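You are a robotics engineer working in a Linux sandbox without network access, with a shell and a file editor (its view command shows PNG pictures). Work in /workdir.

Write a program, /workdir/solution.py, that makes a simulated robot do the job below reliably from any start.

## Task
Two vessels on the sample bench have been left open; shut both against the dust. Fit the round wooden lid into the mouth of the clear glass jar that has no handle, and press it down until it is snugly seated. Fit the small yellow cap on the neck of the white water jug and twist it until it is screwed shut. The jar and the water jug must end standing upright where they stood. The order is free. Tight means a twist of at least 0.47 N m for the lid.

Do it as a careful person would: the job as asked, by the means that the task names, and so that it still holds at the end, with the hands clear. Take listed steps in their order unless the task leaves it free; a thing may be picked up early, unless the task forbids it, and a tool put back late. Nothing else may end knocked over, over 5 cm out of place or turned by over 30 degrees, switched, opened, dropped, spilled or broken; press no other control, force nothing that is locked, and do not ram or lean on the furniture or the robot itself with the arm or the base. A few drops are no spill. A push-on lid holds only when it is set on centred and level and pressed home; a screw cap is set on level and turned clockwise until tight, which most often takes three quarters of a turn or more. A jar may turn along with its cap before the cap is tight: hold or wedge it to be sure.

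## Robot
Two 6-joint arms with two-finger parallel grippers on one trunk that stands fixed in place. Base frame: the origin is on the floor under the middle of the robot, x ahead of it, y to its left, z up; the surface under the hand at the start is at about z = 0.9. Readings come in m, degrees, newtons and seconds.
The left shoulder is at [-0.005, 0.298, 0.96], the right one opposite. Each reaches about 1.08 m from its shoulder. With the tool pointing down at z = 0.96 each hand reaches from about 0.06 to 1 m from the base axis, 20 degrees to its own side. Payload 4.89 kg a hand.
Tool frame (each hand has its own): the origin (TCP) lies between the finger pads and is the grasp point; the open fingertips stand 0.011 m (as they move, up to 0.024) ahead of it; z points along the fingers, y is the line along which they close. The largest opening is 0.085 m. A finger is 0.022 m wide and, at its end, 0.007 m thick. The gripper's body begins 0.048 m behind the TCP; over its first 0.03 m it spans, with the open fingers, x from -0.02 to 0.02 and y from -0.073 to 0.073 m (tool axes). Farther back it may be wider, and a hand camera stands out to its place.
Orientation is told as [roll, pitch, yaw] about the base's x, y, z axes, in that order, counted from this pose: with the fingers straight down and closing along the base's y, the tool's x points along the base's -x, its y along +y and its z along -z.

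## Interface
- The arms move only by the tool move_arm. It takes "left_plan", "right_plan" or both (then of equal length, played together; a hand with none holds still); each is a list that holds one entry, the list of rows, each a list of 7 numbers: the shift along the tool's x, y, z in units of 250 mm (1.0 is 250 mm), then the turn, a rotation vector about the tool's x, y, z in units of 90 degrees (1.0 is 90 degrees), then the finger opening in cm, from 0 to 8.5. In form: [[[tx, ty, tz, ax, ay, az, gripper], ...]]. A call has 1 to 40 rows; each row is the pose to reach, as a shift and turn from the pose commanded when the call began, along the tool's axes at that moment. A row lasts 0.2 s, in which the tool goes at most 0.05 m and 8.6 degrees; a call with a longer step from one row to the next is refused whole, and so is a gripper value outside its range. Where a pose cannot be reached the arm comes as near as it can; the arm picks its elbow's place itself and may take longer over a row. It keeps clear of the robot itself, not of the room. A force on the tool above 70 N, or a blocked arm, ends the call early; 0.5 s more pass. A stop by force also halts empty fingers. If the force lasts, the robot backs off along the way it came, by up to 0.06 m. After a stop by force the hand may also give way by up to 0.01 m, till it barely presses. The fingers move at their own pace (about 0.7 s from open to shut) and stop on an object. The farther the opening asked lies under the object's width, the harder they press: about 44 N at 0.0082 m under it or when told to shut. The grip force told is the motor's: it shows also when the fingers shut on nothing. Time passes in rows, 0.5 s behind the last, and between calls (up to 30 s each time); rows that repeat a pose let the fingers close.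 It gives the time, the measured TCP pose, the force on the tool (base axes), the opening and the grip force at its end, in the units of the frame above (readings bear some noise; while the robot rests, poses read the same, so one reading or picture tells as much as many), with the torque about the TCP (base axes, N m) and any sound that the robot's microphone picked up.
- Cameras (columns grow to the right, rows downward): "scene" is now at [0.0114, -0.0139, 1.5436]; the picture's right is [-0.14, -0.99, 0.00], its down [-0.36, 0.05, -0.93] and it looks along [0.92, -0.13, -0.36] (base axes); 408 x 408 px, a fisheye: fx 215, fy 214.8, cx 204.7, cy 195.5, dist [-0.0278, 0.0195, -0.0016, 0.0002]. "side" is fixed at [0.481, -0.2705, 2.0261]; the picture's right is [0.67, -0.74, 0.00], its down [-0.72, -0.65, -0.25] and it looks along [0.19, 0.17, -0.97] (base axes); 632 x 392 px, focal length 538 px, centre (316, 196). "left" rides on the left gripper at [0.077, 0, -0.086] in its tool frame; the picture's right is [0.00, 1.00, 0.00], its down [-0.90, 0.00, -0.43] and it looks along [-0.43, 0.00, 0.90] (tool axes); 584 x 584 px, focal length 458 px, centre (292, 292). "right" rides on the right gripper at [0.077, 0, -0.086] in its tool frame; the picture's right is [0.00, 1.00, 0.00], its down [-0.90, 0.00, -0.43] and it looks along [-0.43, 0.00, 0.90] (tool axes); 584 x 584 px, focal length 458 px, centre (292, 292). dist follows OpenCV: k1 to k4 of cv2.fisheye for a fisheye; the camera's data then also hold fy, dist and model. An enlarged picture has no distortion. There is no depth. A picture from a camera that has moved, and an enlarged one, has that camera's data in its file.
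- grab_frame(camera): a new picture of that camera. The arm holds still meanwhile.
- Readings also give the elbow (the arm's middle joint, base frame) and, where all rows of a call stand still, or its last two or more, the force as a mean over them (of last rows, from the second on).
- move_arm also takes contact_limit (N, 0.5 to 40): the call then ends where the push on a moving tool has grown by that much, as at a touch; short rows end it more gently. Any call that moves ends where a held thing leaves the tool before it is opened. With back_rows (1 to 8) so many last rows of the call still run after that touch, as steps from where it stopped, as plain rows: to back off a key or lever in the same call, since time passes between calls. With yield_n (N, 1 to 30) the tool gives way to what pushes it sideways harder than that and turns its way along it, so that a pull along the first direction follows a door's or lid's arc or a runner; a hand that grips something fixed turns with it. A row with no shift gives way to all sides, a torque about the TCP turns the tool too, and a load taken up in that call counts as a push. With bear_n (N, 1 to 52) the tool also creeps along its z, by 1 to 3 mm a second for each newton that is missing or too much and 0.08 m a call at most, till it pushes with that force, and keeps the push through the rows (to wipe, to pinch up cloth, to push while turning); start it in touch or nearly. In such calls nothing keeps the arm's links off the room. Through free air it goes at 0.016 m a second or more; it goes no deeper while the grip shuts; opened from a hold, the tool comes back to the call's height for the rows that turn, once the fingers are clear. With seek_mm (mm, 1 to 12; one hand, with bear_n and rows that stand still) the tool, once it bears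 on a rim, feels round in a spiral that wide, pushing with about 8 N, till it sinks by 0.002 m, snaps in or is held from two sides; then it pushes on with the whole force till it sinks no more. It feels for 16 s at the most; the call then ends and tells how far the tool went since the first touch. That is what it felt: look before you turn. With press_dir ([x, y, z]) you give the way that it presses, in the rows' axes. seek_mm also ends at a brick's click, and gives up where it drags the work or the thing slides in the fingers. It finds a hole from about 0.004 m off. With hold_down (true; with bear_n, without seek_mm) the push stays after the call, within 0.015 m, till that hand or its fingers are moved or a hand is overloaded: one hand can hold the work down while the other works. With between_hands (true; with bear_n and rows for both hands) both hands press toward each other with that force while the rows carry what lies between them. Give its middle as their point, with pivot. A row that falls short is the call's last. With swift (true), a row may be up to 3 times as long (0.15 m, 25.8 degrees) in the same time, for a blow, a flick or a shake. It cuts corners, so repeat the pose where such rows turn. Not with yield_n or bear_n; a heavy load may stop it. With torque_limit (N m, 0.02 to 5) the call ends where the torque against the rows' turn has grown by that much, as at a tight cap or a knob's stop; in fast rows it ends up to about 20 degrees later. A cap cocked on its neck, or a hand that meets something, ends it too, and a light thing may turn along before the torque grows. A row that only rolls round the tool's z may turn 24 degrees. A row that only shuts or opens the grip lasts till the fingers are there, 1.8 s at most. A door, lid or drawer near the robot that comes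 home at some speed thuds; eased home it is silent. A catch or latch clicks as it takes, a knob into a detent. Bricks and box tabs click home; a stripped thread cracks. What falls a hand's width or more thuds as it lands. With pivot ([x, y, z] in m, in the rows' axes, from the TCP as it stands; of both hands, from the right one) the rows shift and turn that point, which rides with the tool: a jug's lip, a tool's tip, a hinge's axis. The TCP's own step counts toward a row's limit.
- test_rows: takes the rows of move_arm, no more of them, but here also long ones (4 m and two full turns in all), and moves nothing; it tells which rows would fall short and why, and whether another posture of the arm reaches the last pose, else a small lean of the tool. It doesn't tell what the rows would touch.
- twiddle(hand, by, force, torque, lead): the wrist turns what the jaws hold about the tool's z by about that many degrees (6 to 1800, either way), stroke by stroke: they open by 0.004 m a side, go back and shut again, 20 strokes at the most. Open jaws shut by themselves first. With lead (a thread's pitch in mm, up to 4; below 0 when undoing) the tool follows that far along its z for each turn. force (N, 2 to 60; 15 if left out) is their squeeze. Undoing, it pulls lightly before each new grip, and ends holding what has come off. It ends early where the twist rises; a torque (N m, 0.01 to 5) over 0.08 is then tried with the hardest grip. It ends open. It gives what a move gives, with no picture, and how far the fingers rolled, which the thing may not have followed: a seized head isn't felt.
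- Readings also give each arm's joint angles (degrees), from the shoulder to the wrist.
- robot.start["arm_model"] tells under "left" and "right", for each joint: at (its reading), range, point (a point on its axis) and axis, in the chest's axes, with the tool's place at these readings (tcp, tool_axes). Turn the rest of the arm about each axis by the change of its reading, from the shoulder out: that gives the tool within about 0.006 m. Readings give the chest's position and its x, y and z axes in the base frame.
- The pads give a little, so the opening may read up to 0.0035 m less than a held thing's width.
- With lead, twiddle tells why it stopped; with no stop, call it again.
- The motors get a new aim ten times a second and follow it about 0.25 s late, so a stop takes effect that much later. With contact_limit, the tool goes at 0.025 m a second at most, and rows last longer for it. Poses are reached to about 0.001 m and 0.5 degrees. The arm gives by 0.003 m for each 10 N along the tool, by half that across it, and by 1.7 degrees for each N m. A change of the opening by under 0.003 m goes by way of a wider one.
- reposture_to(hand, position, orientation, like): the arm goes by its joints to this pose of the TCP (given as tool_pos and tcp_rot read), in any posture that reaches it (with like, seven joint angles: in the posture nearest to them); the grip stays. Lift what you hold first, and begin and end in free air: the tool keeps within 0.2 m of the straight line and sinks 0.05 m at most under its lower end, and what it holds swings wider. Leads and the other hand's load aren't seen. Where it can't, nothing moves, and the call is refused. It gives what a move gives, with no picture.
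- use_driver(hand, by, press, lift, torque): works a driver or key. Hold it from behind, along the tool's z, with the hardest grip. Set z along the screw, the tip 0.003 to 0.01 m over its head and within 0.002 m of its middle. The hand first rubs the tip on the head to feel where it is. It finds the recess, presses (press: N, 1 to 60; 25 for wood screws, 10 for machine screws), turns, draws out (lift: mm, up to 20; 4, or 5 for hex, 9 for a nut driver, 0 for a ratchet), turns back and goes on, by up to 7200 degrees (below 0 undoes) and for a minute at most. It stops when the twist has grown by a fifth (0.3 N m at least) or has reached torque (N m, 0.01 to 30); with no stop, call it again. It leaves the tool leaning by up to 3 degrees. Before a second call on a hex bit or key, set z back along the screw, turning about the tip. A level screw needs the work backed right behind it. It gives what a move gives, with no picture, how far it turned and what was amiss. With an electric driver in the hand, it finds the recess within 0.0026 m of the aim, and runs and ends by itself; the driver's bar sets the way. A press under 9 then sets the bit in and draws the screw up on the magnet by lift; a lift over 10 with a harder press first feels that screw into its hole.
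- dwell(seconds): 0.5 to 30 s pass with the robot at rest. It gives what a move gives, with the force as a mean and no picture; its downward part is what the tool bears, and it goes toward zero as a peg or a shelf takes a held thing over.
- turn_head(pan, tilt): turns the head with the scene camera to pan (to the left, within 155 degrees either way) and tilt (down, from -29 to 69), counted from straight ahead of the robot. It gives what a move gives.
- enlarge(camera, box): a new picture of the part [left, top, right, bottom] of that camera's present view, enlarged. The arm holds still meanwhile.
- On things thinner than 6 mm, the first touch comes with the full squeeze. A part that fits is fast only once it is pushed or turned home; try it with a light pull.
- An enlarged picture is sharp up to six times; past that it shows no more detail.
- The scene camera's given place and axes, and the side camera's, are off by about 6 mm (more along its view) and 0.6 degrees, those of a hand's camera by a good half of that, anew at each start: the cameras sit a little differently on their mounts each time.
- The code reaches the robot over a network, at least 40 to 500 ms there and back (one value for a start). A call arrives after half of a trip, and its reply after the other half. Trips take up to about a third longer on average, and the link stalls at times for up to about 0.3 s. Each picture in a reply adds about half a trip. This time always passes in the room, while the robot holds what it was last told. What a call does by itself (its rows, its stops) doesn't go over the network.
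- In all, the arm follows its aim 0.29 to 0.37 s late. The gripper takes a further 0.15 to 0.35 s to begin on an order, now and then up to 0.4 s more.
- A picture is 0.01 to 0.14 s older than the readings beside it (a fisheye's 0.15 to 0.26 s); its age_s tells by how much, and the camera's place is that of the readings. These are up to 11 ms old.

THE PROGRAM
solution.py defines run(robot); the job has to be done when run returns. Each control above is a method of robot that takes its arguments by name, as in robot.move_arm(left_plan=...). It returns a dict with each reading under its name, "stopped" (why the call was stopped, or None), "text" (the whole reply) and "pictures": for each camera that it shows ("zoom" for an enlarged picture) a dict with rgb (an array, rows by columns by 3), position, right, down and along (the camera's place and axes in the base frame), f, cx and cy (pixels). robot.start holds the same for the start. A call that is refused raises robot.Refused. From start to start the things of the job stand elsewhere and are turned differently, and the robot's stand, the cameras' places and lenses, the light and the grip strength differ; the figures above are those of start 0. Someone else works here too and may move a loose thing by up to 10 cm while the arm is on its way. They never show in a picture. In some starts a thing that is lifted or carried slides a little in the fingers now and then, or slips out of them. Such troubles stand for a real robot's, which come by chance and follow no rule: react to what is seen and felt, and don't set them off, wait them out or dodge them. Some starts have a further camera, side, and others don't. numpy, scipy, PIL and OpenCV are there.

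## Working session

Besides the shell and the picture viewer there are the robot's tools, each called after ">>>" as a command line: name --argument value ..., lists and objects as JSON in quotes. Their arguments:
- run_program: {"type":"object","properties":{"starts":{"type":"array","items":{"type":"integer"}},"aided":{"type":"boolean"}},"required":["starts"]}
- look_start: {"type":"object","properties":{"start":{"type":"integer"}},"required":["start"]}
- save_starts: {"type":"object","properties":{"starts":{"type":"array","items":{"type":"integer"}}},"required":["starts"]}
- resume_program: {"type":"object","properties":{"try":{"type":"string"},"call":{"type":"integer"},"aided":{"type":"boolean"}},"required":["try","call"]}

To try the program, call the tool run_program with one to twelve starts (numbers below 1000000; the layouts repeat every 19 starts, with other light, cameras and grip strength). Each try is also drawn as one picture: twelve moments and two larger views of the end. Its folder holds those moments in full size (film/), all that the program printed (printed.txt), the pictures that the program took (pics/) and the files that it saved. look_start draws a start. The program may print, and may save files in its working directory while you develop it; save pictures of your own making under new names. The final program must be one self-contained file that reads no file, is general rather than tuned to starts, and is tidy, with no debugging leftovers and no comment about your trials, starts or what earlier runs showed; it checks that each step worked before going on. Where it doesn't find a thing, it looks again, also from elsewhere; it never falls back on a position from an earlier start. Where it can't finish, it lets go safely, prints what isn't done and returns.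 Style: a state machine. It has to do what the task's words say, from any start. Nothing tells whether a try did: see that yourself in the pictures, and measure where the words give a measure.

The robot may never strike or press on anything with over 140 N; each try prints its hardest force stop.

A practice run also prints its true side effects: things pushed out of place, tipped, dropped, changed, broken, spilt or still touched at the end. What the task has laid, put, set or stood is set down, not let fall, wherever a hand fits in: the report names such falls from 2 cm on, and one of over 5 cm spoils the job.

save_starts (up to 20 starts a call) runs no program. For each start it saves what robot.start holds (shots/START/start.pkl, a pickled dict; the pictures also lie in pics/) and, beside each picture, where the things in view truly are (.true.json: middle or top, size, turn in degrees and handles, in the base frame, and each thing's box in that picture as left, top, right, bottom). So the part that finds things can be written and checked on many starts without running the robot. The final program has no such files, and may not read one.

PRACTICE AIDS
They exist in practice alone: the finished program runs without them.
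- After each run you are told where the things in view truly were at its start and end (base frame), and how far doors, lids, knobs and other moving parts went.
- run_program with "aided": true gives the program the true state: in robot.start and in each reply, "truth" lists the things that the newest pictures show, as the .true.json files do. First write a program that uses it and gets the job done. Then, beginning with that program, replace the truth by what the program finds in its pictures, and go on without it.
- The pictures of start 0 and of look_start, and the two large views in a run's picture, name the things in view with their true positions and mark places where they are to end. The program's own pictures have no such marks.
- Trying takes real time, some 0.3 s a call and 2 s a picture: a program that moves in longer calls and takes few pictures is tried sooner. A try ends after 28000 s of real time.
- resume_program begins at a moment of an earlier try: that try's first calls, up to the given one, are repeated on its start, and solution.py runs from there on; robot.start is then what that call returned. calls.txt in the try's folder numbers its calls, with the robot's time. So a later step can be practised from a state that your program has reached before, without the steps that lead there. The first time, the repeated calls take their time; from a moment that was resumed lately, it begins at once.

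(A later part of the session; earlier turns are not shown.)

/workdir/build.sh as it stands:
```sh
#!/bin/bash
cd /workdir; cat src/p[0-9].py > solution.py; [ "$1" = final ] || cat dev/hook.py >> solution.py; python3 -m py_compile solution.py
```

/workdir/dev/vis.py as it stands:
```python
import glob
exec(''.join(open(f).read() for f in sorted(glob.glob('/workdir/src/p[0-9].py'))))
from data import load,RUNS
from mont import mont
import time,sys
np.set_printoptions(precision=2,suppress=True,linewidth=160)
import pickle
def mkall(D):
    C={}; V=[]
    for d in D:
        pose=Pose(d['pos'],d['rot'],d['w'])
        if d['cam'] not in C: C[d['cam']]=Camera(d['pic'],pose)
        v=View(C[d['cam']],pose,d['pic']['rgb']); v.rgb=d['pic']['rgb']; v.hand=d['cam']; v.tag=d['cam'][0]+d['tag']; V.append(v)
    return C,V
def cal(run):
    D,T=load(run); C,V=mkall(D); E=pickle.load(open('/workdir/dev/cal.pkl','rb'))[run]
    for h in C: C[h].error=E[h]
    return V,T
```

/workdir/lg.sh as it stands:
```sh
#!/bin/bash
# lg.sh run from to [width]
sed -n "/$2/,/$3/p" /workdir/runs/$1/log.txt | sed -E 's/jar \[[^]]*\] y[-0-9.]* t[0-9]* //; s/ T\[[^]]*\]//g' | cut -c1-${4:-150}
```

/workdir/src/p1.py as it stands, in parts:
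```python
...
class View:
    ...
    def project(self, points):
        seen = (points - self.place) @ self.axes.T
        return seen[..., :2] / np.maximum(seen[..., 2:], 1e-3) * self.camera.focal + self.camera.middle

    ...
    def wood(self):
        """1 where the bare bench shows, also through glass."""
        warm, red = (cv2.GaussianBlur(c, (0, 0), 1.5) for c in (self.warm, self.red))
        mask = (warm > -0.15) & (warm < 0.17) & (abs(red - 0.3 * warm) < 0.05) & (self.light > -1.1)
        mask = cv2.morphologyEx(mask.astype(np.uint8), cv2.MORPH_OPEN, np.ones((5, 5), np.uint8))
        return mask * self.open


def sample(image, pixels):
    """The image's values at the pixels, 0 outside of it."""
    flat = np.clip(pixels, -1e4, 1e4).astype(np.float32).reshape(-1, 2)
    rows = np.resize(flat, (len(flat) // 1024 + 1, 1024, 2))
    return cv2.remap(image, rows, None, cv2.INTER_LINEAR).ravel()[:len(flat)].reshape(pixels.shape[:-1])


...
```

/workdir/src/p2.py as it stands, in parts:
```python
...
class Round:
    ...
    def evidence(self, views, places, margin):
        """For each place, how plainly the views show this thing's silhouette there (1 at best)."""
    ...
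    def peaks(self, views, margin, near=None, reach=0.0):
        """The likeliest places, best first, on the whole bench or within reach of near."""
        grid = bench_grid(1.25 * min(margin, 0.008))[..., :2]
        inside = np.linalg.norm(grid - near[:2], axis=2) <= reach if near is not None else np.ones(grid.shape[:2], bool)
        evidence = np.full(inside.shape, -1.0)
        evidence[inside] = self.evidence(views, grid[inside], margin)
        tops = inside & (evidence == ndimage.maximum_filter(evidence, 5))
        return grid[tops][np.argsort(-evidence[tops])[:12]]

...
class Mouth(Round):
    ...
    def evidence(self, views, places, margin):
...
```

```bash
cd /workdir; cat src/p1.py; cat dev/lz.py dev/l5.py | head -80
```

```text
# ---------------------------------------------------------------- pictures

class Camera:
    """A hand's camera: its lens, and its place and axes in the tool's frame."""

    def __init__(self, picture, pose):
        self.place = (picture["position"] - pose.place) @ pose.axes
        self.axes = Rotation.from_matrix([picture[k] for k in ("right", "down", "along")]).as_matrix() @ pose.axes
        self.focal = picture["f"]
        self.middle = np.array([picture["cx"], picture["cy"]]) - 0.5
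        self.error = np.zeros(6)

    def mount(self):
        """Place and axes, put right by the mount's error (a shift and a turn in the camera's axes)."""
        return self.place + self.error[:3] @ self.axes, Rotation.from_rotvec(self.error[3:]).as_matrix() @ self.axes


class View:
    """A hand camera's picture, as colours relative to the bench's wood."""

    def __init__(self, camera, pose, rgb):
        self.camera, self.pose = camera, pose
        self.plain = cv2.GaussianBlur(rgb.astype(np.float32), (0, 0), 0.8)
        log = np.log(self.plain + 6)
        self.light = log.mean(axis=2)
        self.warm = log[..., 0] - log[..., 2]
        self.red = log[..., 0] - log[..., 1]
        self.open = np.ones(self.light.shape, np.float32)
        self.hide_fingers()
        woody = (self.warm > 0.18) & (self.warm < 0.62) & (self.light > 4.2) & (self.open > 0)
        for channel in (self.light, self.warm, self.red):
            channel -= np.median(channel[woody]) if woody.any() else 0.0

    @property
    def place(self):
        return self.pose.point(self.camera.mount()[0])

    @property
    def axes(self):
        return self.camera.mount()[1] @ self.pose.axes.T

    def project(self, points):
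        seen = (points - self.place) @ self.axes.T
        return seen[..., :2] / np.maximum(seen[..., 2:], 1e-3) * self.camera.focal + self.camera.middle

    def on_bench(self, pixels):
        """Where the pixels' rays meet the bench."""
        rays = np.column_stack([(pixels - self.camera.middle) / self.camera.focal, np.ones(len(pixels))]) @ self.axes
        return self.place + rays * (BENCH - self.place[2]) / np.minimum(rays[:, 2:], -1e-3)

    def hide(self, points):
        """Leaves out the part of the picture that a body with these corners covers."""
        hull = cv2.convexHull(np.clip(self.project(points), -1e4, 1e4).astype(np.int32))
        cv2.fillConvexPoly(self.open, hull, 0)
        cv2.polylines(self.open, [hull], True, 0, 14)

    def hide_fingers(self):
        tip, half = fingertip(self.pose.opening), self.pose.opening / 2
        parts = [box((-0.02, 0.02), (-0.04, 0.04), (-0.06, -0.048))]
        for side in (-1, 1):
            parts.append(box((-0.011, 0.011), (side * half, side * (half + 0.008)), (tip - 0.04, tip)))
            parts.append(np.vstack([box((-0.015, 0.015), (side * half, side * (half + 0.012)), (tip - 0.025,)),
                                    box((-0.02, 0.02), (side * half, side * (half + 0.022)), (tip - 0.046,)),
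                                    box((-0.02, 0.02), (side * 0.005, side * 0.07), (-0.07,))]))
        for corners in parts:
            self.hide(self.pose.point(corners))

    def shade(self):
        """Rises where a thing's glass lies over the bench."""
        return -self.light

    def lid_colour(self):
        return np.clip(self.warm / 0.3, 0, 1) * (self.warm < 0.75) * (abs(self.red - 0.2 * self.warm) < 0.07)

    def yellow(self):
        beyond_wood = self.warm - self.red - np.minimum(2 * self.red, 0.28) - 0.11
        return np.clip(beyond_wood / 0.28, 0, 1) * (abs(self.red - 0.05) < 0.3) * (self.light > -2)

    def white(self):
        return np.clip(-self.warm / 0.2, 0, 1) * (self.warm > -0.55) * (self.red > -0.25) * (self.light > -1.3)

    def hollow(self):
        """Rises inside the jug's mouth, which is grey like its plastic, but darker."""
        return np.clip(-self.warm / 0.25, 0, 1) * (self.warm > -0.62) * (self.light > -1.6) * (0.6 - self.light)

    def wood(self):
        """1 where the bare bench shows, also through glass."""
        warm, red = (cv2.GaussianBlur(c, (0, 0), 1.5) for c in (self.warm, self.red))
        mask = (warm > -0.15) & (warm < 0.17) & (abs(red - 0.3 * warm) < 0.05) & (self.light > -1.1)
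        mask = cv2.morphologyEx(mask.astype(np.uint8), cv2.MORPH_OPEN, np.ones((5, 5), np.uint8))
        return mask * self.open


def sample(image, pixels):
    """The image's values at the pixels, 0 outside of it."""
    flat = np.clip(pixels, -1e4, 1e4).astype(np.float32).reshape(-1, 2)
    rows = np.resize(flat, (len(flat) // 1024 + 1, 1024, 2))
    return cv2.remap(image, rows, None, cv2.INTER_LINEAR).ravel()[:len(flat)].reshape(pixels.shape[:-1])


def bench_grid(step):
    """Points on the bench within the arms' reach."""
    xs, ys = np.meshgrid(np.arange(0.26, 1.06, step), np.arange(-0.66, 0.6, step), indexing="ij")
    return np.dstack([xs, ys, np.full(xs.shape, BENCH)])


def grain_matches(views):
    """Pixels of two views that show the same speck of the bench's grain."""
    step, half, slack = 0.001, 14, 14
    grid = bench_grid(step)
    maps = []
    for view in views:
        pixels = view.project(grid)
        light = sample(view.light, pixels)
        usable = (sample(view.wood(), pixels) > 0.5) & (np.linalg.norm(grid - view.place, axis=2) < 0.68)
        usable = cv2.blur(usable.astype(np.float32), (2 * half + 9,) * 2) > 0.97
        usable[:half + slack], usable[-half - slack:] = False, False
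        usable[:, :half + slack], usable[:, -half - slack:] = False, False
        maps.append((cv2.GaussianBlur(light, (0, 0), 1.0) - cv2.GaussianBlur(light, (0, 0), 5.0), usable))
    matches = []
    for i, j in itertools.combinations(range(len(views)), 2):
        (first, usable_first), (second, usable_second) = maps[i], maps[j]
        specks = cv2.goodFeaturesToTrack(first, 70, 0.01, 18, mask=np.uint8(usable_first & usable_second), blockSize=9)
        found = []
        for col, row in () if specks is None else specks[:, 0].astype(int):
            patch = first[row - half:row + half + 1, col - half:col + half + 1]
            wide = half + slack
            likeness = cv2.matchTemplate(second[row - wide:row + wide + 1, col - wide:col + wide + 1],
                                         patch, cv2.TM_CCOEFF_NORMED)
            r, c = np.unravel_index(likeness.argmax(), likeness.shape)
            if likeness[r, c] > 0.7 and 0 < min(r, c) and max(r, c) < 2 * slack:
                shift = [r + vertex(*likeness[r - 1:r + 2, c]) - slack, c + vertex(*likeness[r, c - 1:c + 2]) - slack, 0]
                found.append((grid[row, col], grid[row, col] + step * np.array(shift)))
        if found:
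            found = np.array(found)
            matches.append((views[i], views[i].project(found[:, 0]), views[j], views[j].project(found[:, 1])))
    return matches


def vertex(before, peak, after):
    """The offset of a sampled peak from its middle sample."""
    return 0.5 * (before - after) / np.minimum(before - 2 * peak + after, -1e-9)


def calibrate(cameras, views):
    """Finds each camera's mounting error, such that all views agree on the bench's grain."""
    matches = grain_matches(views)
    spread = np.array([0.003] * 3 + [0.006] * 3)

    def misfit(scaled):
        for camera, error in zip(cameras, scaled.reshape(-1, 6)):
            camera.error = error * spread
        gaps = [(a.on_bench(in_a) - b.on_bench(in_b))[:, :2].ravel() for a, in_a, b, in_b in matches]
        return np.concatenate([gap / 0.001 for gap in gaps] + [scaled])

    scaled = np.zeros(6 * len(cameras))
    for loss in ("soft_l1", "cauchy"):
        scaled = least_squares(misfit, scaled, loss=loss).x
    misfit(scaled)

from vis import *
NM={'sample jar':'jar','deionised water jug':'jug'}
def views(run,want=lambda d:True):
    run=glob.glob('/workdir/runs/'+run+'*')[0] if not run.startswith('/') else run
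    D=pickle.load(open(run+'/data.pkl','rb')); E=pickle.load(open(run+'/cal.pkl','rb')); C={}; L={}
    for d in D:
        pose=Pose(d['pos'],d['rot'],d['w'])
        if d['cam'] not in C: C[d['cam']]=Camera(d['pic'],pose); C[d['cam']].error=E[d['cam']]
        T={('cap' if t['name']=='lid' and t['size'][0]<0.06 else NM.get(t['name'],t['name'])):t for t in d['truth']}; L.update(T); d['T']=T
        if not want(d): continue
        rgb=cv2.imdecode(d['pic']['jpg'],1); v=View(C[d['cam']],pose,rgb); v.rgb=rgb; v.T=T; v.L=dict(L); v.state=d['state']; v.hand=d['cam']; v.n=int(d['tag']); v.tag=run.split('start')[1]+d['cam'][0]+d['tag']
        if 'all' in d:
            o=HANDS[d['cam']=='left']; P=Arm(o,Pose(d['all'][o+'_tool_pos'],d['all'][o+'_tcp_rot'],d['all'][o+'_width'])).hand_points()
            if ((P-v.place)@v.axes[2]).min()>0.02: v.hide(P)
        yield v
def crop(v,c,r,size=160,img=None,text=''):
    c=np.array(c); m=v.project(c); s=r*458/np.linalg.norm(v.place-c)
    im=cv2.resize(cv2.getRectSubPix(v.rgb if img is None else img,(int(2*s),int(2*s)),tuple(map(float,m))),(size,size),interpolation=cv2.INTER_CUBIC)
    cv2.putText(im,v.tag+' '+text,(3,12),0,0.45,(255,0,0),1); return im[...,::-1]
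def save(ims,cols): cv2.imwrite('/workdir/v/a.png',mont(ims,cols,None))
NEW=('030_start57','030_start58','037_start60','037_start61','037_start62','037_start65')
from lz import *
import collections
def job(V,T):
    j=Job.__new__(Job); P={n:np.array(T[k]['centre'][:2]) for n,k in (('jar','sample jar'),('jug','deionised water jug'),('measuring jug','measuring jug'),('cap','cap'),('lid','lid')) if k in T}
    j.room=Room(V,P); return j
if __name__=='__main__':
  V,T=cal(RUNS[12]); j=job(V[:8],T); r=j.room
  for ax,se in ((90,1),(90,-1),(60,1),(120,-1)):
    w=flipping((0.55,0.15),ax,se)
    for k in (0,2,3,7,11):
        P=clasping(w[k],SHUT); print(ax,se,k,within_reach(clasping(lifted(w[k],CARRY_HEIGHT+0.01),SHUT)),within_reach(P),'gap %.3f'%gap_between(P),np.array([r.clearance(*Arm(h,p).spheres(),['lid']) for h,p in P.items()]).ravel()*1000)
  print(r.inland((0.55,0.15)),r.inland((0.48,0.16)),r.to_edge.max())
```

```bash
cd /workdir; python3 - <<'E'
p='src/p2.py'; s=open(p).read()
s=s.replace("""        evidence[inside] = self.evidence(views, grid[inside], margin)
""","""        parts = np.array_split(grid[inside], inside.sum() // 4000 + 1)
        evidence[inside] = np.concatenate([self.evidence(views, part, margin) for part in parts])
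""")
open(p,'w').write(s)
p='src/p1.py'; s=open(p).read()
s=s.replace("""        pixels = view.project(grid)
        light = sample(view.light, pixels)
        usable = (sample(view.wood(), pixels) > 0.5) & (np.linalg.norm(grid - view.place, axis=2) < 0.68)
        usable = cv2.blur(usable.astype(np.float32), (2 * half + 9,) * 2) > 0.97
""","""        pixels = np.vstack([view.project(strip).astype(np.float32) for strip in np.array_split(grid, 10)])
        near = np.vstack([np.linalg.norm(strip - view.place, axis=2) < 0.68 for strip in np.array_split(grid, 10)])
        light = sample(view.light, pixels)
        usable = cv2.blur(np.float32(near & (sample(view.wood(), pixels) > 0.5)), (2 * half + 9,) * 2) > 0.97
""")
open(p,'w').write(s)
E
python3 dev/mem.py 054_start114; ./lg.sh 054_start117 "== hover_cap" "== run_cap_down" 250; ./lg.sh 054_start117 "== find_things" "== judge_lid" 100 | grep -e search -e drum
```

```text
import                       now   96 peak   97 MB  cpu 0.5
views                        now  165 peak  165 MB  cpu 0.6
calibrate                    now  206 peak  275 MB  cpu 2.6
[array([ 0.001 , -0.0012,  0.0079,  0.0031,  0.0045,  0.002 ]), array([ 0.0022,  0.0006,  0.0043,  0.0027,  0.0018, -0.003 ])]
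jar 0.75                     now  207 peak  207 MB  cpu 4.9
measuring jug 0.69           now  207 peak  207 MB  cpu 6.9
lid 0.77                     now  174 peak  220 MB  cpu 8.6
cap 0.91                     now  171 peak  219 MB  cpu 10.4
room                         now  247 peak  247 MB  cpu 10.7
jug                          now  247 peak  247 MB  cpu 11.3
mouth                        now  247 peak  247 MB  cpu 11.4
{'jar': array([0.59923532, 0.01035181]), 'measuring jug': array([ 0.61941548, -0.40649695]), 'lid': array([0.57984694, 0.16004792]), 'cap': array([ 0.5403974 , -0.19973662])} [ 0.83 -0.34]
== hover_cap #70
  #71 t150 R [0.4829, -0.1994, 1.1695] [0.3, -34.0, 9.6] F[-0.4, -0.2, 0.4] w0.0471 g31.2 
  #72 look right
   follow [ 8.275   0.     24.1218] 43.6 err 
  #73 t152 R [0.5114, -0.0994, 1.1651] [-0.3, -43.3, 35.3] F[-0.6, 0.2, 0.0] w0.0471 g31.4 
  #74 look right
   follow [ 2.6656  0.     27.4969] 45.8 err 
   search hollow 1.086 [ 0.5247 -0.0974] 0.68
   search hollow 1.086 [ 0.5247 -0.0974] 0.68
== set_cap #74
  #75 t154 R [0.5064, -0.105, 1.1278] [0.1, -45.6, 35.1] F[0.1, 0.6, -0.5] w0.0471 g31.4 
  #76 t156 R [0.5053, -0.1046, 1.1217] [0.0, -45.9, 35.0] F[0.1, -0.5, 0.3] w0.0471 g30.9 ['stopped in row 7 (right hand): the force on the tool changed by as much as was asked; the commanded pose now l']
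  #77 t174 R [0.5064, -0.1073, 1.1207] [-0.2, -46.8, 36.7] F[-4.4, -1.2, 8.1] w0.0471 g31.9 ['the right tool went since the first touch: [0.0014, -0.0025, -0.0003]']
(seek)

AGAIN the cap did not go over the jug's neck
== look_for_neck #77
  #78 t175 R [0.5084, -0.1062, 1.1663] [0.0, -46.3, 36.4] F[0.5, 0.0, -1.1] w0.0471 g30.7 
  #79 t178 R [0.5457, -0.0927, 1.2432] [-0.4, 10.3, 5.0] F[0.6, -0.9, 0.2] w0.0471 g31.3 
  #80 look right
   follow [ 6.9072  0.     24.6115] 51.1 err 
  #81 t180 R [0.531, -0.0729, 1.2448] [0.0, 10.3, 65.0] F[0.3, 0.6, 0.0] w0.0471 g30.9 
  #82 look right
   follow [ 6.9072  0.     24.6115] 51.1 err 
   search hollow 1.086 [ 0.5187 -0.0953] 0.73
   search hollow 1.086 [ 0.5187 -0.0953] 0.73
   spot jug moved 0.1 err [ 0.5203 -0.095 ]
== hover_cap #82
  #83 look right
   follow [ 6.9072  0.     24.6115] 51.1 err 
  #84 t184 R [0.5089, -0.1031, 1.163] [0.2, -51.1, 34.9] F[-0.3, 0.3, -0.2] w0.0471 g31.0 
  #85 look right
   follow [ 4.3566  0.     26.3948] 53.9 err 
   search hollow 1.086 [ 0.521 -0.095] 0.91
   search hollow 1.086 [ 0.521 -0.095] 0.91
== set_cap #85
  #86 t187 R [0.5058, -0.1052, 1.126] [0.0, -54.0, 35.0] F[0.1, 0.4, -0.6] w0.0471 g30.6 
  #87 t189 R [0.5056, -0.1052, 1.1178] [0.0, -54.0, 35.0] F[0.6, -0.2, 0.0] w0.0471 g30.7 ['stopped in row 8 (right hand): the force on the tool changed by as much as was asked; the commanded pose now l']
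  #88 t198 R [0.5089, -0.1036, 1.1015] [-0.4, -54.6, 35.5] F[0.4, 0.8, -0.1] w0.0471 g31.2 ['the right tool went since the first touch: [0.0036, 0.0015, -0.0158]', 'stopped in row 3 (right hand): it sank and bears again, or is held from two sides; th
(seek)
  #89 t200 R [0.5089, -0.1036, 1.1015] [-0.4, -54.7, 35.5] F[0.3, -0.1, 0.2] w0.062 g0.1 
== run_cap_down #89
   search shade 0.900 [0.5093 0.0487] 0.61
   search shade 0.900 [ 0.5246 -0.3273] 0.58
   drum lid_colour 0.74 [0.53   0.16   0.9165] tilt 0.7 dir 5
   drum yellow 0.54 [ 0.4901 -0.1992  0.9113] tilt 47.2 dir 83
   search hollow 1.086 [ 0.5187 -0.0953] 0.76
   drum yellow 0.70 [ 0.4907 -0.2     0.9097] tilt 5.7 dir 74
```

```bash
cd /workdir; ./build.sh
```

```text
(no output)
```

>>> run_program --starts '[114,2004,2005,2006,2007,2008,2009,2010,2011,2012,2013,2015]'

```text
start 114: the program ran to its end; ended at 309 s after 144 calls; force stops 0; side effects: none; picture: runs/055_start114/film.png
truly, at the start (base frame, m): sample jar middle [0.599, 0.01, 0.982], turned 109.0 degrees; deionised water jug middle [0.853, -0.358, 0.999], turned -86.0 degrees; lid middle [0.58, 0.16, 0.913], turned 90.0 degrees; measuring jug middle [0.624, -0.42, 0.972], turned -70.0 degrees; lid middle [0.54, -0.2, 0.911], turned 90.0 degrees; sponge middle [0.54, 0.3, 0.916]
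truly, at the end (base frame, m): sample jar middle [0.599, 0.01, 0.982], turned 109.0 degrees; deionised water jug middle [0.855, -0.357, 0.999], turned -89.0 degrees; sponge middle [0.54, 0.3, 0.916]; measuring jug middle [0.624, -0.42, 0.972], turned -70.0 degrees
truly, parts that move: sample scale tare button slides from 0 (shut) to 2 (open) mm: -0 at the start, -0 to -0 on the way, -0 at the end; bottom left reference sample cabinet drawer slides from 0 (shut) to 125 (open) mm: 0 at the start, 0 to 0 on the way, 0 at the end; analyser hood turns from 0 (shut) to 95 (open) degrees: -0 at the start, -0 to -0 on the way, -0 at the end; left sample bench drawer slides from 0 (shut) to 415 (open) mm: 0 at the start, 0 to 0 on the way, 0 at the end; right sample bench drawer slides from 0 (shut) to 415 (open) mm: 0 at the start, 0 to 0 on the way, 0 at the end
survey#0 grasp_lid#18 seat_lid#34 (top -0.5) <#50 snap> grasp_cap#58 set_cap#69 (seek) run_cap_down#73 tighten_cap#108 (top -2.0) 
AGAIN its twist came to only 0.36 N m tighten_cap#129 (top -1.8) The jar is shut.
The jug is shut.
twists [0.0, 0.61, 0.56] cpu 17

start 2004: the program ran to its end; ended at 261 s after 126 calls; force stops 0; side effects: none; picture: runs/055_start2004/film.png
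truly, at the start (base frame, m): sample jar middle [0.426, 0.002, 0.982], turned -163.0 degrees; deionised water jug middle [0.655, -0.2, 0.999], turned 67.0 degrees; measuring jug middle [0.53, -0.416, 0.972], turned -70.0 degrees; lid middle [0.49, -0.15, 0.911], turned 90.0 degrees; lid middle [0.53, 0.21, 0.913], turned 90.0 degrees; sponge middle [0.49, 0.35, 0.916]
truly, at the end (base frame, m): sample jar middle [0.426, 0.002, 0.982], turned -163.0 degrees; deionised water jug middle [0.655, -0.2, 0.999], turned 66.0 degrees; measuring jug middle [0.53, -0.416, 0.972], turned -70.0 degrees; sponge middle [0.49, 0.35, 0.916]; lid middle [0.655, -0.2, 1.091], turned -169.0 degrees; lid middle [0.426, 0.002, 1.068], turned 89.0 degrees; sample scale tare button middle [0.666, 0.36, 0.964], slid to -0.0 (shut 0.0, open 0.002)
truly, parts that move: sample scale tare button slides from 0 (shut) to 2 (open) mm: -0 at the start, -0 to -0 on the way, -0 at the end; left sample bench drawer slides from 0 (shut) to 415 (open) mm: 0 at the start, 0 to 0 on the way, 0 at the end; right sample bench drawer slides from 0 (shut) to 415 (open) mm: 0 at the start, 0 to 0 on the way, 0 at the end
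survey#0 grasp_lid#18 seat_lid#33 <#44 snap> (top -0.3) grasp_cap#60 set_cap#71 run_cap_down#74 tighten_cap#109 (top -2.0) The jar is shut.
The jug is shut.
twists [0.48, 0.61, 0.6] cpu 18

start 2005: the program ran to its end; ended at 375 s after 159 calls; force stops 0; side effects: none; picture: runs/055_start2005/film.png
truly, at the start (base frame, m): sample jar middle [0.434, 0.115, 0.982], turned -148.0 degrees; deionised water jug middle [0.704, -0.157, 0.999], turned -40.0 degrees; measuring jug middle [0.53, -0.29, 0.972], turned -70.0 degrees; lid middle [0.53, 0.26, 0.913], turned 90.0 degrees; lid middle [0.49, -0.1, 0.911], turned 90.0 degrees
truly, at the end (base frame, m): sample jar middle [0.434, 0.115, 0.982], turned -148.0 degrees; deionised water jug middle [0.704, -0.156, 0.999], turned -42.0 degrees; lid middle [0.434, 0.114, 1.068], turned 93.0 degrees; measuring jug middle [0.53, -0.29, 0.972], turned -70.0 degrees; sponge middle [0.49, 0.4, 0.916]; lid middle [0.704, -0.156, 1.091], turned -149.0 degrees
truly, parts that move: sample scale tare button slides from 0 (shut) to 2 (open) mm: -0 at the start, -0 to -0 on the way, -0 at the end; analyser hood turns from 0 (shut) to 95 (open) degrees: -0 at the start, -0 to -0 on the way, -0 at the end; left sample bench drawer slides from 0 (shut) to 415 (open) mm: 0 at the start, 0 to 0 on the way, 0 at the end; right sample bench drawer slides from 0 (shut) to 415 (open) mm: 0 at the start, 0 to 0 on the way, 0 at the end; spray bottle trigger turns from 0 (shut) to 20 (open) degrees: -0 at the start, -0 to -0 on the way, -0 at the end
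survey#0 grasp_lid#18 seat_lid#34 <#45 snap> (top -0.5) grasp_cap#61 set_cap#72 run_cap_down#75 tighten_cap#111 (top -1.9) 
AGAIN its twist came to only 0.46 N m tighten_cap#126 (top -1.9) 
AGAIN its twist came to only 0.46 N m tighten_cap#144 (top -2.0) The jar is shut.
The jug is shut.
twists [-0.21, 0.58, 0.56] cpu 17

start 2006: the program ran to its end; ended at 287 s after 135 calls; force stops 0; side effects: none; picture: runs/055_start2006/film.png
truly, at the start (base frame, m): sample jar middle [0.481, 0.103, 0.982], turned 56.0 degrees; deionised water jug middle [0.859, -0.244, 0.999], turned 159.0 degrees; lid middle [0.49, -0.1, 0.911], turned 90.0 degrees; lid middle [0.53, 0.26, 0.913], turned 90.0 degrees
truly, at the end (base frame, m): sample jar middle [0.571, 0.124, 0.982], turned 58.0 degrees; deionised water jug middle [0.86, -0.243, 0.999], turned 157.0 degrees; sponge middle [0.49, 0.4, 0.916]; lid middle [0.572, 0.122, 1.068], turned 85.0 degrees; measuring jug middle [0.65, -0.32, 0.972], turned -70.0 degrees
truly, parts that move: sample scale tare button slides from 0 (shut) to 2 (open) mm: -0 at the start, -0 to -0 on the way, -0 at the end; analyser hood turns from 0 (shut) to 95 (open) degrees: -0 at the start, -0 to -0 on the way, -0 at the end; bottom left reference sample cabinet drawer slides from 0 (shut) to 125 (open) mm: 0 at the start, 0 to 0 on the way, 0 at the end; left sample bench drawer slides from 0 (shut) to 415 (open) mm: 0 at the start, 0 to 0 on the way, 0 at the end; right sample bench drawer slides from 0 (shut) to 415 (open) mm: 0 at the start, 0 to 0 on the way, 0 at the end
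survey#0 grasp_lid#18 
AGAIN the jar kept moving seat_lid#41 <#52 snap> (top -0.5) grasp_cap#68 set_cap#79 (seek) run_cap_down#83 tighten_cap#118 (top -1.9) The jar is shut.
The jug is shut.
twists [-0.07, 0.5, 0.63] cpu 18

start 2007: the program ran to its end; ended at 274 s after 131 calls; force stops 0; side effects: none; picture: runs/055_start2007/film.png
truly, at the start (base frame, m): sample jar middle [0.482, -0.007, 0.982], turned 51.0 degrees; deionised water jug middle [0.667, -0.23, 0.999], turned -39.0 degrees; lid middle [0.48, 0.16, 0.913], turned 90.0 degrees; sponge middle [0.44, 0.3, 0.916]; lid middle [0.44, -0.2, 0.911], turned 90.0 degrees
truly, at the end (base frame, m): sample jar middle [0.482, -0.007, 0.982], turned 51.0 degrees; deionised water jug middle [0.668, -0.23, 0.999], turned -42.0 degrees; sponge middle [0.44, 0.3, 0.916]; measuring jug middle [0.567, -0.42, 0.972], turned -70.0 degrees; lid middle [0.668, -0.23, 1.091], turned -174.0 degrees; sample scale tare button middle [0.616, 0.31, 0.964], slid to -0.0 (shut 0.0, open 0.002); lid middle [0.482, -0.007, 1.068], turned 90.0 degrees
truly, parts that move: sample scale tare button slides from 0 (shut) to 2 (open) mm: -0 at the start, -0 to -0 on the way, -0 at the end; left sample bench drawer slides from 0 (shut) to 415 (open) mm: 0 at the start, 0 to 0 on the way, 0 at the end; right sample bench drawer slides from 0 (shut) to 415 (open) mm: 0 at the start, 0 to 0 on the way, 0 at the end; spray bottle trigger turns from 0 (shut) to 20 (open) degrees: -0 at the start, -0 to -0 on the way, -0 at the end
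survey#0 grasp_lid#17 seat_lid#33 <#44 snap> (top -0.3) grasp_cap#62 set_cap#73 run_cap_down#76 tighten_cap#111 (top -2.0) The jar is shut.
The jug is shut.
twists [0.5, 0.57, 0.48] cpu 18

start 2008: the program ran to its end; ended at 272 s after 126 calls; force stops 0; side effects: none; picture: runs/055_start2008/film.png
truly, at the start (base frame, m): sample jar middle [0.543, 0.073, 0.982], turned 147.0 degrees; deionised water jug middle [0.47, -0.256, 0.999], turned 149.0 degrees; lid middle [0.53, 0.21, 0.913], turned 90.0 degrees; lid middle [0.49, -0.15, 0.911], turned 90.0 degrees; measuring jug middle [0.53, -0.452, 0.972], turned -70.0 degrees; sponge middle [0.49, 0.35, 0.916]
truly, at the end (base frame, m): sample jar middle [0.543, 0.073, 0.982], turned 147.0 degrees; deionised water jug middle [0.469, -0.256, 0.999], turned 147.0 degrees; lid middle [0.469, -0.256, 1.091], turned -65.0 degrees; measuring jug middle [0.53, -0.452, 0.972], turned -70.0 degrees; sponge middle [0.49, 0.35, 0.916]; lid middle [0.544, 0.073, 1.068], turned 90.0 degrees
truly, parts that move: sample scale tare button slides from 0 (shut) to 2 (open) mm: -0 at the start, -0 to -0 on the way, -0 at the end; left sample bench drawer slides from 0 (shut) to 415 (open) mm: 0 at the start, 0 to 0 on the way, 0 at the end; right sample bench drawer slides from 0 (shut) to 415 (open) mm: 0 at the start, 0 to 0 on the way, 0 at the end
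survey#0 grasp_lid#18 seat_lid#34 <#45 snap> (top -0.4) grasp_cap#60 set_cap#71 run_cap_down#74 tighten_cap#109 (top -1.9) The jar is shut.
The jug is shut.
twists [0.42, 0.57, 0.71] cpu 17

start 2009: the program ran to its end; ended at 583 s after 234 calls; force stops 0; side effects: none; picture: runs/055_start2009/film.png
truly, at the start (base frame, m): sample jar middle [0.438, -0.007, 0.982], turned 67.0 degrees; deionised water jug middle [0.898, -0.27, 0.999], turned 42.0 degrees; lid middle [0.49, -0.2, 0.911], turned 90.0 degrees; lid middle [0.53, 0.16, 0.913], turned 90.0 degrees; measuring jug middle [0.53, -0.491, 0.972], turned -70.0 degrees; sponge middle [0.49, 0.3, 0.916]
truly, at the end (base frame, m): sample jar middle [0.491, -0.032, 0.982], turned 68.0 degrees; deionised water jug middle [0.897, -0.27, 0.999], turned 39.0 degrees; measuring jug middle [0.53, -0.491, 0.972], turned -70.0 degrees; sponge middle [0.49, 0.3, 0.916]; lid middle [0.491, -0.032, 1.067], turned 77.0 degrees; sample scale tare button middle [0.666, 0.31, 0.964], slid to -0.0 (shut 0.0, open 0.002)
truly, parts that move: sample scale tare button slides from 0 (shut) to 2 (open) mm: -0 at the start, -0 to -0 on the way, -0 at the end; spray bottle trigger turns from 0 (shut) to 20 (open) degrees: -0 at the start, -0 to -0 on the way, -0 at the end; left sample bench drawer slides from 0 (shut) to 415 (open) mm: 0 at the start, 0 to 0 on the way, 0 at the end; right sample bench drawer slides from 0 (shut) to 415 (open) mm: 0 at the start, 0 to 0 on the way, 0 at the end
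survey#0 grasp_lid#18 
TROUBLE the hands were stopped while they carried the lid <#39 thud> survey#40 grasp_lid#59 seat_lid#75 (top -0.6) <#94 snap> grasp_cap#102 <#112 thud> 
TROUBLE a hand was stopped on its way survey#117 grasp_cap#134 
AGAIN the cap could not be taken the right way up park_cap#141 turn_cap_over#146 grasp_cap#166 set_cap#177 run_cap_down#180 tighten_cap#217 (top -2.0) The jar is shut.
The jug is shut.
twists [-0.1, 0.46, 0.64] cpu 40

start 2010: the program ran to its end; ended at 281 s after 133 calls; force stops 0; side effects: none; picture: runs/055_start2010/film.png
truly, at the start (base frame, m): sample jar middle [0.479, -0.012, 0.982], turned -13.0 degrees; deionised water jug middle [0.82, -0.3, 0.999], turned -91.0 degrees; lid middle [0.53, 0.16, 0.913], turned 90.0 degrees; lid middle [0.49, -0.2, 0.911], turned 90.0 degrees; sponge middle [0.49, 0.3, 0.916]; measuring jug middle [0.53, -0.451, 0.972], turned -70.0 degrees; rubber stamp middle [0.73, 0.05, 0.939], turned -90.0 degrees
truly, at the end (base frame, m): sample jar middle [0.479, -0.012, 0.982], turned -13.0 degrees; deionised water jug middle [0.82, -0.3, 0.999], turned -94.0 degrees; measuring jug middle [0.53, -0.451, 0.972], turned -70.0 degrees; sponge middle [0.49, 0.3, 0.916]; lid middle [0.479, -0.012, 1.068], turned 90.0 degrees
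truly, parts that move: sample scale tare button slides from 0 (shut) to 2 (open) mm: -0 at the start, -0 to -0 on the way, -0 at the end; left sample bench drawer slides from 0 (shut) to 415 (open) mm: 0 at the start, 0 to 0 on the way, 0 at the end; right sample bench drawer slides from 0 (shut) to 415 (open) mm: 0 at the start, 0 to 0 on the way, 0 at the end
survey#0 grasp_lid#20 seat_lid#37 <#48 snap> (top -0.4) grasp_cap#64 set_cap#75 run_cap_down#78 tighten_cap#114 (top -1.9) The jar is shut.
The jug is shut.
twists [0.44, 0.57, 0.68] cpu 18

start 2011: the program ran to its end; ended at 333 s after 143 calls; force stops 0; side effects: none; picture: runs/055_start2011/film.png
truly, at the start (base frame, m): sample jar middle [0.548, 0.027, 0.982], turned -52.0 degrees; deionised water jug middle [0.828, -0.25, 0.999], turned -127.0 degrees; lid middle [0.53, 0.21, 0.913], turned 90.0 degrees; lid middle [0.49, -0.15, 0.911], turned 90.0 degrees; sponge middle [0.49, 0.35, 0.916]; measuring jug middle [0.53, -0.418, 0.972], turned -70.0 degrees; rubber stamp middle [0.73, 0.083, 0.939], turned -90.0 degrees
truly, at the end (base frame, m): sample jar middle [0.548, 0.027, 0.982], turned -52.0 degrees; deionised water jug middle [0.828, -0.25, 0.999], turned -129.0 degrees; measuring jug middle [0.53, -0.418, 0.972], turned -70.0 degrees; sponge middle [0.49, 0.35, 0.916]; lid middle [0.548, 0.027, 1.068], turned 90.0 degrees
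truly, parts that move: sample scale tare button slides from 0 (shut) to 2 (open) mm: -0 at the start, -0 to -0 on the way, -0 at the end; left sample bench drawer slides from 0 (shut) to 415 (open) mm: 0 at the start, 0 to 0 on the way, 0 at the end; right sample bench drawer slides from 0 (shut) to 415 (open) mm: 0 at the start, 0 to 0 on the way, 0 at the end
survey#0 grasp_lid#18 seat_lid#34 <#44 snap> (top -0.3) grasp_cap#60 set_cap#71 (seek) run_cap_down#75 tighten_cap#110 (top -2.0) 
AGAIN its twist came to only 0.36 N m tighten_cap#128 (top -2.1) The jar is shut.
The jug is shut.
twists [-0.19, 0.46, 0.65] cpu 18

start 2012: the program ran to its end; ended at 3274 s after 1265 calls; force stops 0; side effects: none; picture: runs/055_start2012/film.png
truly, at the start (base frame, m): sample jar middle [0.494, 0.049, 0.982], turned -61.0 degrees; deionised water jug middle [0.778, -0.177, 0.999], turned -100.0 degrees; measuring jug middle [0.48, -0.336, 0.972], turned -70.0 degrees; lid middle [0.44, -0.15, 0.911], turned 90.0 degrees; lid middle [0.48, 0.21, 0.913], turned 90.0 degrees; sponge middle [0.44, 0.35, 0.916]
truly, at the end (base frame, m): sample jar middle [0.494, 0.049, 0.982], turned -61.0 degrees; deionised water jug middle [0.778, -0.177, 0.999], turned -100.0 degrees; measuring jug middle [0.48, -0.336, 0.972], turned -70.0 degrees; sponge middle [0.44, 0.35, 0.916]; sample scale tare button middle [0.616, 0.36, 0.964], slid to -0.0 (shut 0.0, open 0.002); lid middle [0.48, 0.21, 0.913], turned 90.0 degrees; lid middle [0.44, -0.15, 0.911], turned 90.0 degrees
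truly, parts that move: sample scale tare button slides from 0 (shut) to 2 (open) mm: -0 at the start, -0 to -0 on the way, -0 at the end; analyser hood turns from 0 (shut) to 95 (open) degrees: -0 at the start, -0 to -0 on the way, -0 at the end; analyser start button slides from 0 (shut) to 4 (open) mm: -0 at the start, -0 to -0 on the way, -0 at the end; top left reference sample cabinet drawer slides from 0 (shut) to 125 (open) mm: 0 at the start, 0 to 0 on the way, 0 at the end; spray bottle trigger turns from 0 (shut) to 20 (open) degrees: -0 at the start, -0 to -0 on the way, -0 at the end; top right reference sample cabinet drawer slides from 0 (shut) to 125 (open) mm: 0 at the start, 0 to 0 on the way, 0 at the end
survey#0 look_elsewhere#18 look_elsewhere#30 look_elsewhere#46 look_elsewhere#62 
TROUBLE the lid was not found survey#78 look_elsewhere#92 look_elsewhere#112 look_elsewhere#132 look_elsewhere#152 
TROUBLE the lid was not found survey#168 look_elsewhere#182 look_elsewhere#202 look_elsewhere#222 look_elsewhere#234 
TROUBLE the lid was not found survey#250 look_elsewhere#260 look_elsewhere#280 look_elsewhere#296 look_elsewhere#316 
TROUBLE the lid was not found survey#332 look_elsewhere#342 look_elsewhere#354 look_elsewhere#374 look_elsewhere#394 
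TROUBLE the lid was not found survey#414 look_elsewhere#428 look_elsewhere#444 look_elsewhere#464 look_elsewhere#476 
TROUBLE the lid was not found survey#492 look_elsewhere#506 look_elsewhere#518 look_elsewhere#534 look_elsewhere#546 
TROUBLE the lid was not found survey#562 look_elsewhere#576 look_elsewhere#592 look_elsewhere#612 look_elsewhere#624 
TROUBLE the lid was not found survey#644 look_elsewhere#658 look_elsewhere#678 look_elsewhere#694 look_elsewhere#706 
TROUBLE the cap was not found survey#726 look_elsewhere#740 look_elsewhere#756 look_elsewhere#772 look_elsewhere#780 
TROUBLE the cap was not found survey#796 look_elsewhere#806 look_elsewhere#822 look_elsewhere#842 look_elsewhere#862 
TROUBLE the cap was not found survey#882 look_elsewhere#896 look_elsewhere#908 look_elsewhere#924 look_elsewhere#944 
TROUBLE the cap was not found survey#964 look_elsewhere#978 look_elsewhere#994 look_elsewhere#1010 look_elsewhere#1022 
TROUBLE the cap was not found survey#1038 look_elsewhere#1052 look_elsewhere#1072 look_elsewhere#1092 look_elsewhere#1104 
TROUBLE the cap was not found survey#1120 look_elsewhere#1134 look_elsewhere#1150 look_elsewhere#1170 look_elsewhere#1190 
TROUBLE the cap was not found survey#1206 look_elsewhere#1216 look_elsewhere#1232 look_elsewhere#1240 look_elsewhere#1252 
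TROUBLE the cap was not found Not done: the jar is not shut with its lid; the lid was not found.
Not done: the jug is not shut with its cap; the cap was not found.
twists [] cpu 1535

start 2013: the program ran to its end; ended at 357 s after 171 calls; force stops 0; side effects: none; picture: runs/055_start2013/film.png
truly, at the start (base frame, m): sample jar middle [0.425, 0.024, 0.982], turned -165.0 degrees; deionised water jug middle [0.77, -0.303, 0.999], turned -115.0 degrees; measuring jug middle [0.48, -0.326, 0.972], turned -70.0 degrees; lid middle [0.44, -0.15, 0.911], turned 90.0 degrees; lid middle [0.48, 0.21, 0.913], turned 90.0 degrees; sponge middle [0.44, 0.35, 0.916]; ink pad middle [0.66, 0.034, 0.908], turned -90.0 degrees
truly, at the end (base frame, m): sample jar middle [0.425, 0.024, 0.982], turned -164.0 degrees; deionised water jug middle [0.77, -0.303, 0.999], turned -117.0 degrees; measuring jug middle [0.48, -0.326, 0.972], turned -70.0 degrees; sponge middle [0.44, 0.35, 0.916]; sample scale tare button middle [0.616, 0.36, 0.964], slid to -0.0 (shut 0.0, open 0.002); lid middle [0.425, 0.024, 1.068], turned 91.0 degrees; lid middle [0.77, -0.303, 1.091], turned -24.0 degrees
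truly, parts that move: sample scale tare button slides from 0 (shut) to 2 (open) mm: -0 at the start, -0 to -0 on the way, -0 at the end; bottom left reference sample cabinet drawer slides from 0 (shut) to 125 (open) mm: 0 at the start, 0 to 0 on the way, 0 at the end; left sample bench drawer slides from 0 (shut) to 415 (open) mm: 0 at the start, 0 to 0 on the way, 0 at the end; right sample bench drawer slides from 0 (shut) to 415 (open) mm: 0 at the start, 0 to 0 on the way, 0 at the end; analyser hood turns from 0 (shut) to 95 (open) degrees: -0 at the start, -0 to -0 on the way, -0 at the end
survey#0 grasp_lid#18 seat_lid#36 <#47 snap> (top -0.5) grasp_cap#63 
TROUBLE the cap is not in the fingers survey#72 grasp_cap#89 set_cap#100 run_cap_down#103 tighten_cap#138 (top -2.2) 
AGAIN its twist came to only 0.46 N m tighten_cap#156 (top -2.1) The jar is shut.
The jug is shut.
twists [-0.03, -0.02, 0.72] cpu 28

start 2015: the program ran to its end; ended at 267 s after 128 calls; force stops 0; side effects: none; picture: runs/055_start2015/film.png
truly, at the start (base frame, m): sample jar middle [0.444, 0.032, 0.982], turned 60.0 degrees; deionised water jug middle [0.825, -0.086, 0.999], turned 74.0 degrees; measuring jug middle [0.494, -0.32, 0.972], turned -70.0 degrees; lid middle [0.49, -0.1, 0.911], turned 90.0 degrees; lid middle [0.53, 0.26, 0.913], turned 90.0 degrees
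truly, at the end (base frame, m): sample jar middle [0.444, 0.032, 0.982], turned 59.0 degrees; deionised water jug middle [0.824, -0.086, 0.999], turned 72.0 degrees; measuring jug middle [0.494, -0.32, 0.972], turned -70.0 degrees; sponge middle [0.49, 0.4, 0.916]; lid middle [0.444, 0.032, 1.068], turned 89.0 degrees
truly, parts that move: sample scale tare button slides from 0 (shut) to 2 (open) mm: -0 at the start, -0 to -0 on the way, -0 at the end; analyser hood turns from 0 (shut) to 95 (open) degrees: -0 at the start, -0 to -0 on the way, -0 at the end; spray bottle trigger turns from 0 (shut) to 20 (open) degrees: -0 at the start, -0 to -0 on the way, -0 at the end; left sample bench drawer slides from 0 (shut) to 415 (open) mm: 0 at the start, 0 to 0 on the way, 0 at the end; right sample bench drawer slides from 0 (shut) to 415 (open) mm: 0 at the start, 0 to 0 on the way, 0 at the end
survey#0 grasp_lid#18 seat_lid#35 <#46 snap> (top -0.3) grasp_cap#62 set_cap#73 run_cap_down#76 tighten_cap#111 (top -2.0) The jar is shut.
The jug is shut.
twists [-0.24, 0.45, 0.63] cpu 17
```

```bash
cd /workdir; grep -e search -e drum -e "==" runs/055_start2012/log.txt | head -24; ls runs/055_start2012/pics | head -20; python3 - <<'E'
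import cv2,glob,numpy as np
fs=sorted(glob.glob('/workdir/runs/055_start2012/pics/0*_[lr]*.png'))[:8]
ims=[cv2.resize(cv2.imread(f),(360,360),interpolation=cv2.INTER_AREA) for f in fs]
cv2.imwrite('/workdir/v/a.png',np.vstack([np.hstack(ims[:4]),np.hstack(ims[4:])]))
E
du -sh runs; df -h /workdir | tail -1
```

```text
== survey #0
== find_things #9
   search shade 0.900 [0.4957 0.0493] 0.55
   search shade 0.900 [ 0.4737 -0.3207] 0.68
   drum lid_colour 0.21 [ 0.7954 -0.2354  1.1194] tilt 60.1 dir 65
   drum yellow 0.26 [0.3516 0.2094 0.8984] tilt 71.3 dir -179
   search hollow 1.086 [ 0.362 -0.36 ] 0.16
   drum yellow 0.65 [ 0.4401 -0.1485  0.9103] tilt 21.6 dir -69
   search hollow 1.086 [ 0.3629 -0.1976] 0.10
   drum yellow 0.25 [0.3516 0.2094 0.8983] tilt 71.6 dir -179
== look_elsewhere #18
== find_things #21
   search shade 0.900 [0.4957 0.0493] 0.56
   search shade 0.900 [ 0.4737 -0.3207] 0.69
   drum lid_colour 0.19 [ 0.7145 -0.3523  1.1492] tilt 26.5 dir -23
   drum yellow 0.32 [0.4626 0.3271 0.9053] tilt 77.1 dir -170
   search hollow 1.086 [ 0.3643 -0.3376] 0.13
   drum yellow 0.63 [ 0.4402 -0.1488  0.9102] tilt 18.2 dir -65
   search hollow 1.086 [ 0.3567 -0.27  ] 0.10
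   drum yellow 0.65 [ 0.4408 -0.1495  0.9112] tilt 6.6 dir -68
== look_elsewhere #30
== find_things #33
   search shade 0.900 [0.4957 0.0493] 0.51
   search shade 0.900 [ 0.4743 -0.3213] 0.67
000_left.json
000_left.png
000_right.json
000_right.png
000_scene.json
000_scene.png
000_side.json
000_side.png
002_left.json
002_left.png
003_right.json
003_right.png
005_left.json
005_left.png
006_right.json
006_right.png
010_left.json
010_left.png
011_right.json
011_right.png
3.1G	runs
/dev/vda        252G  4.6G   77G   6% /
```

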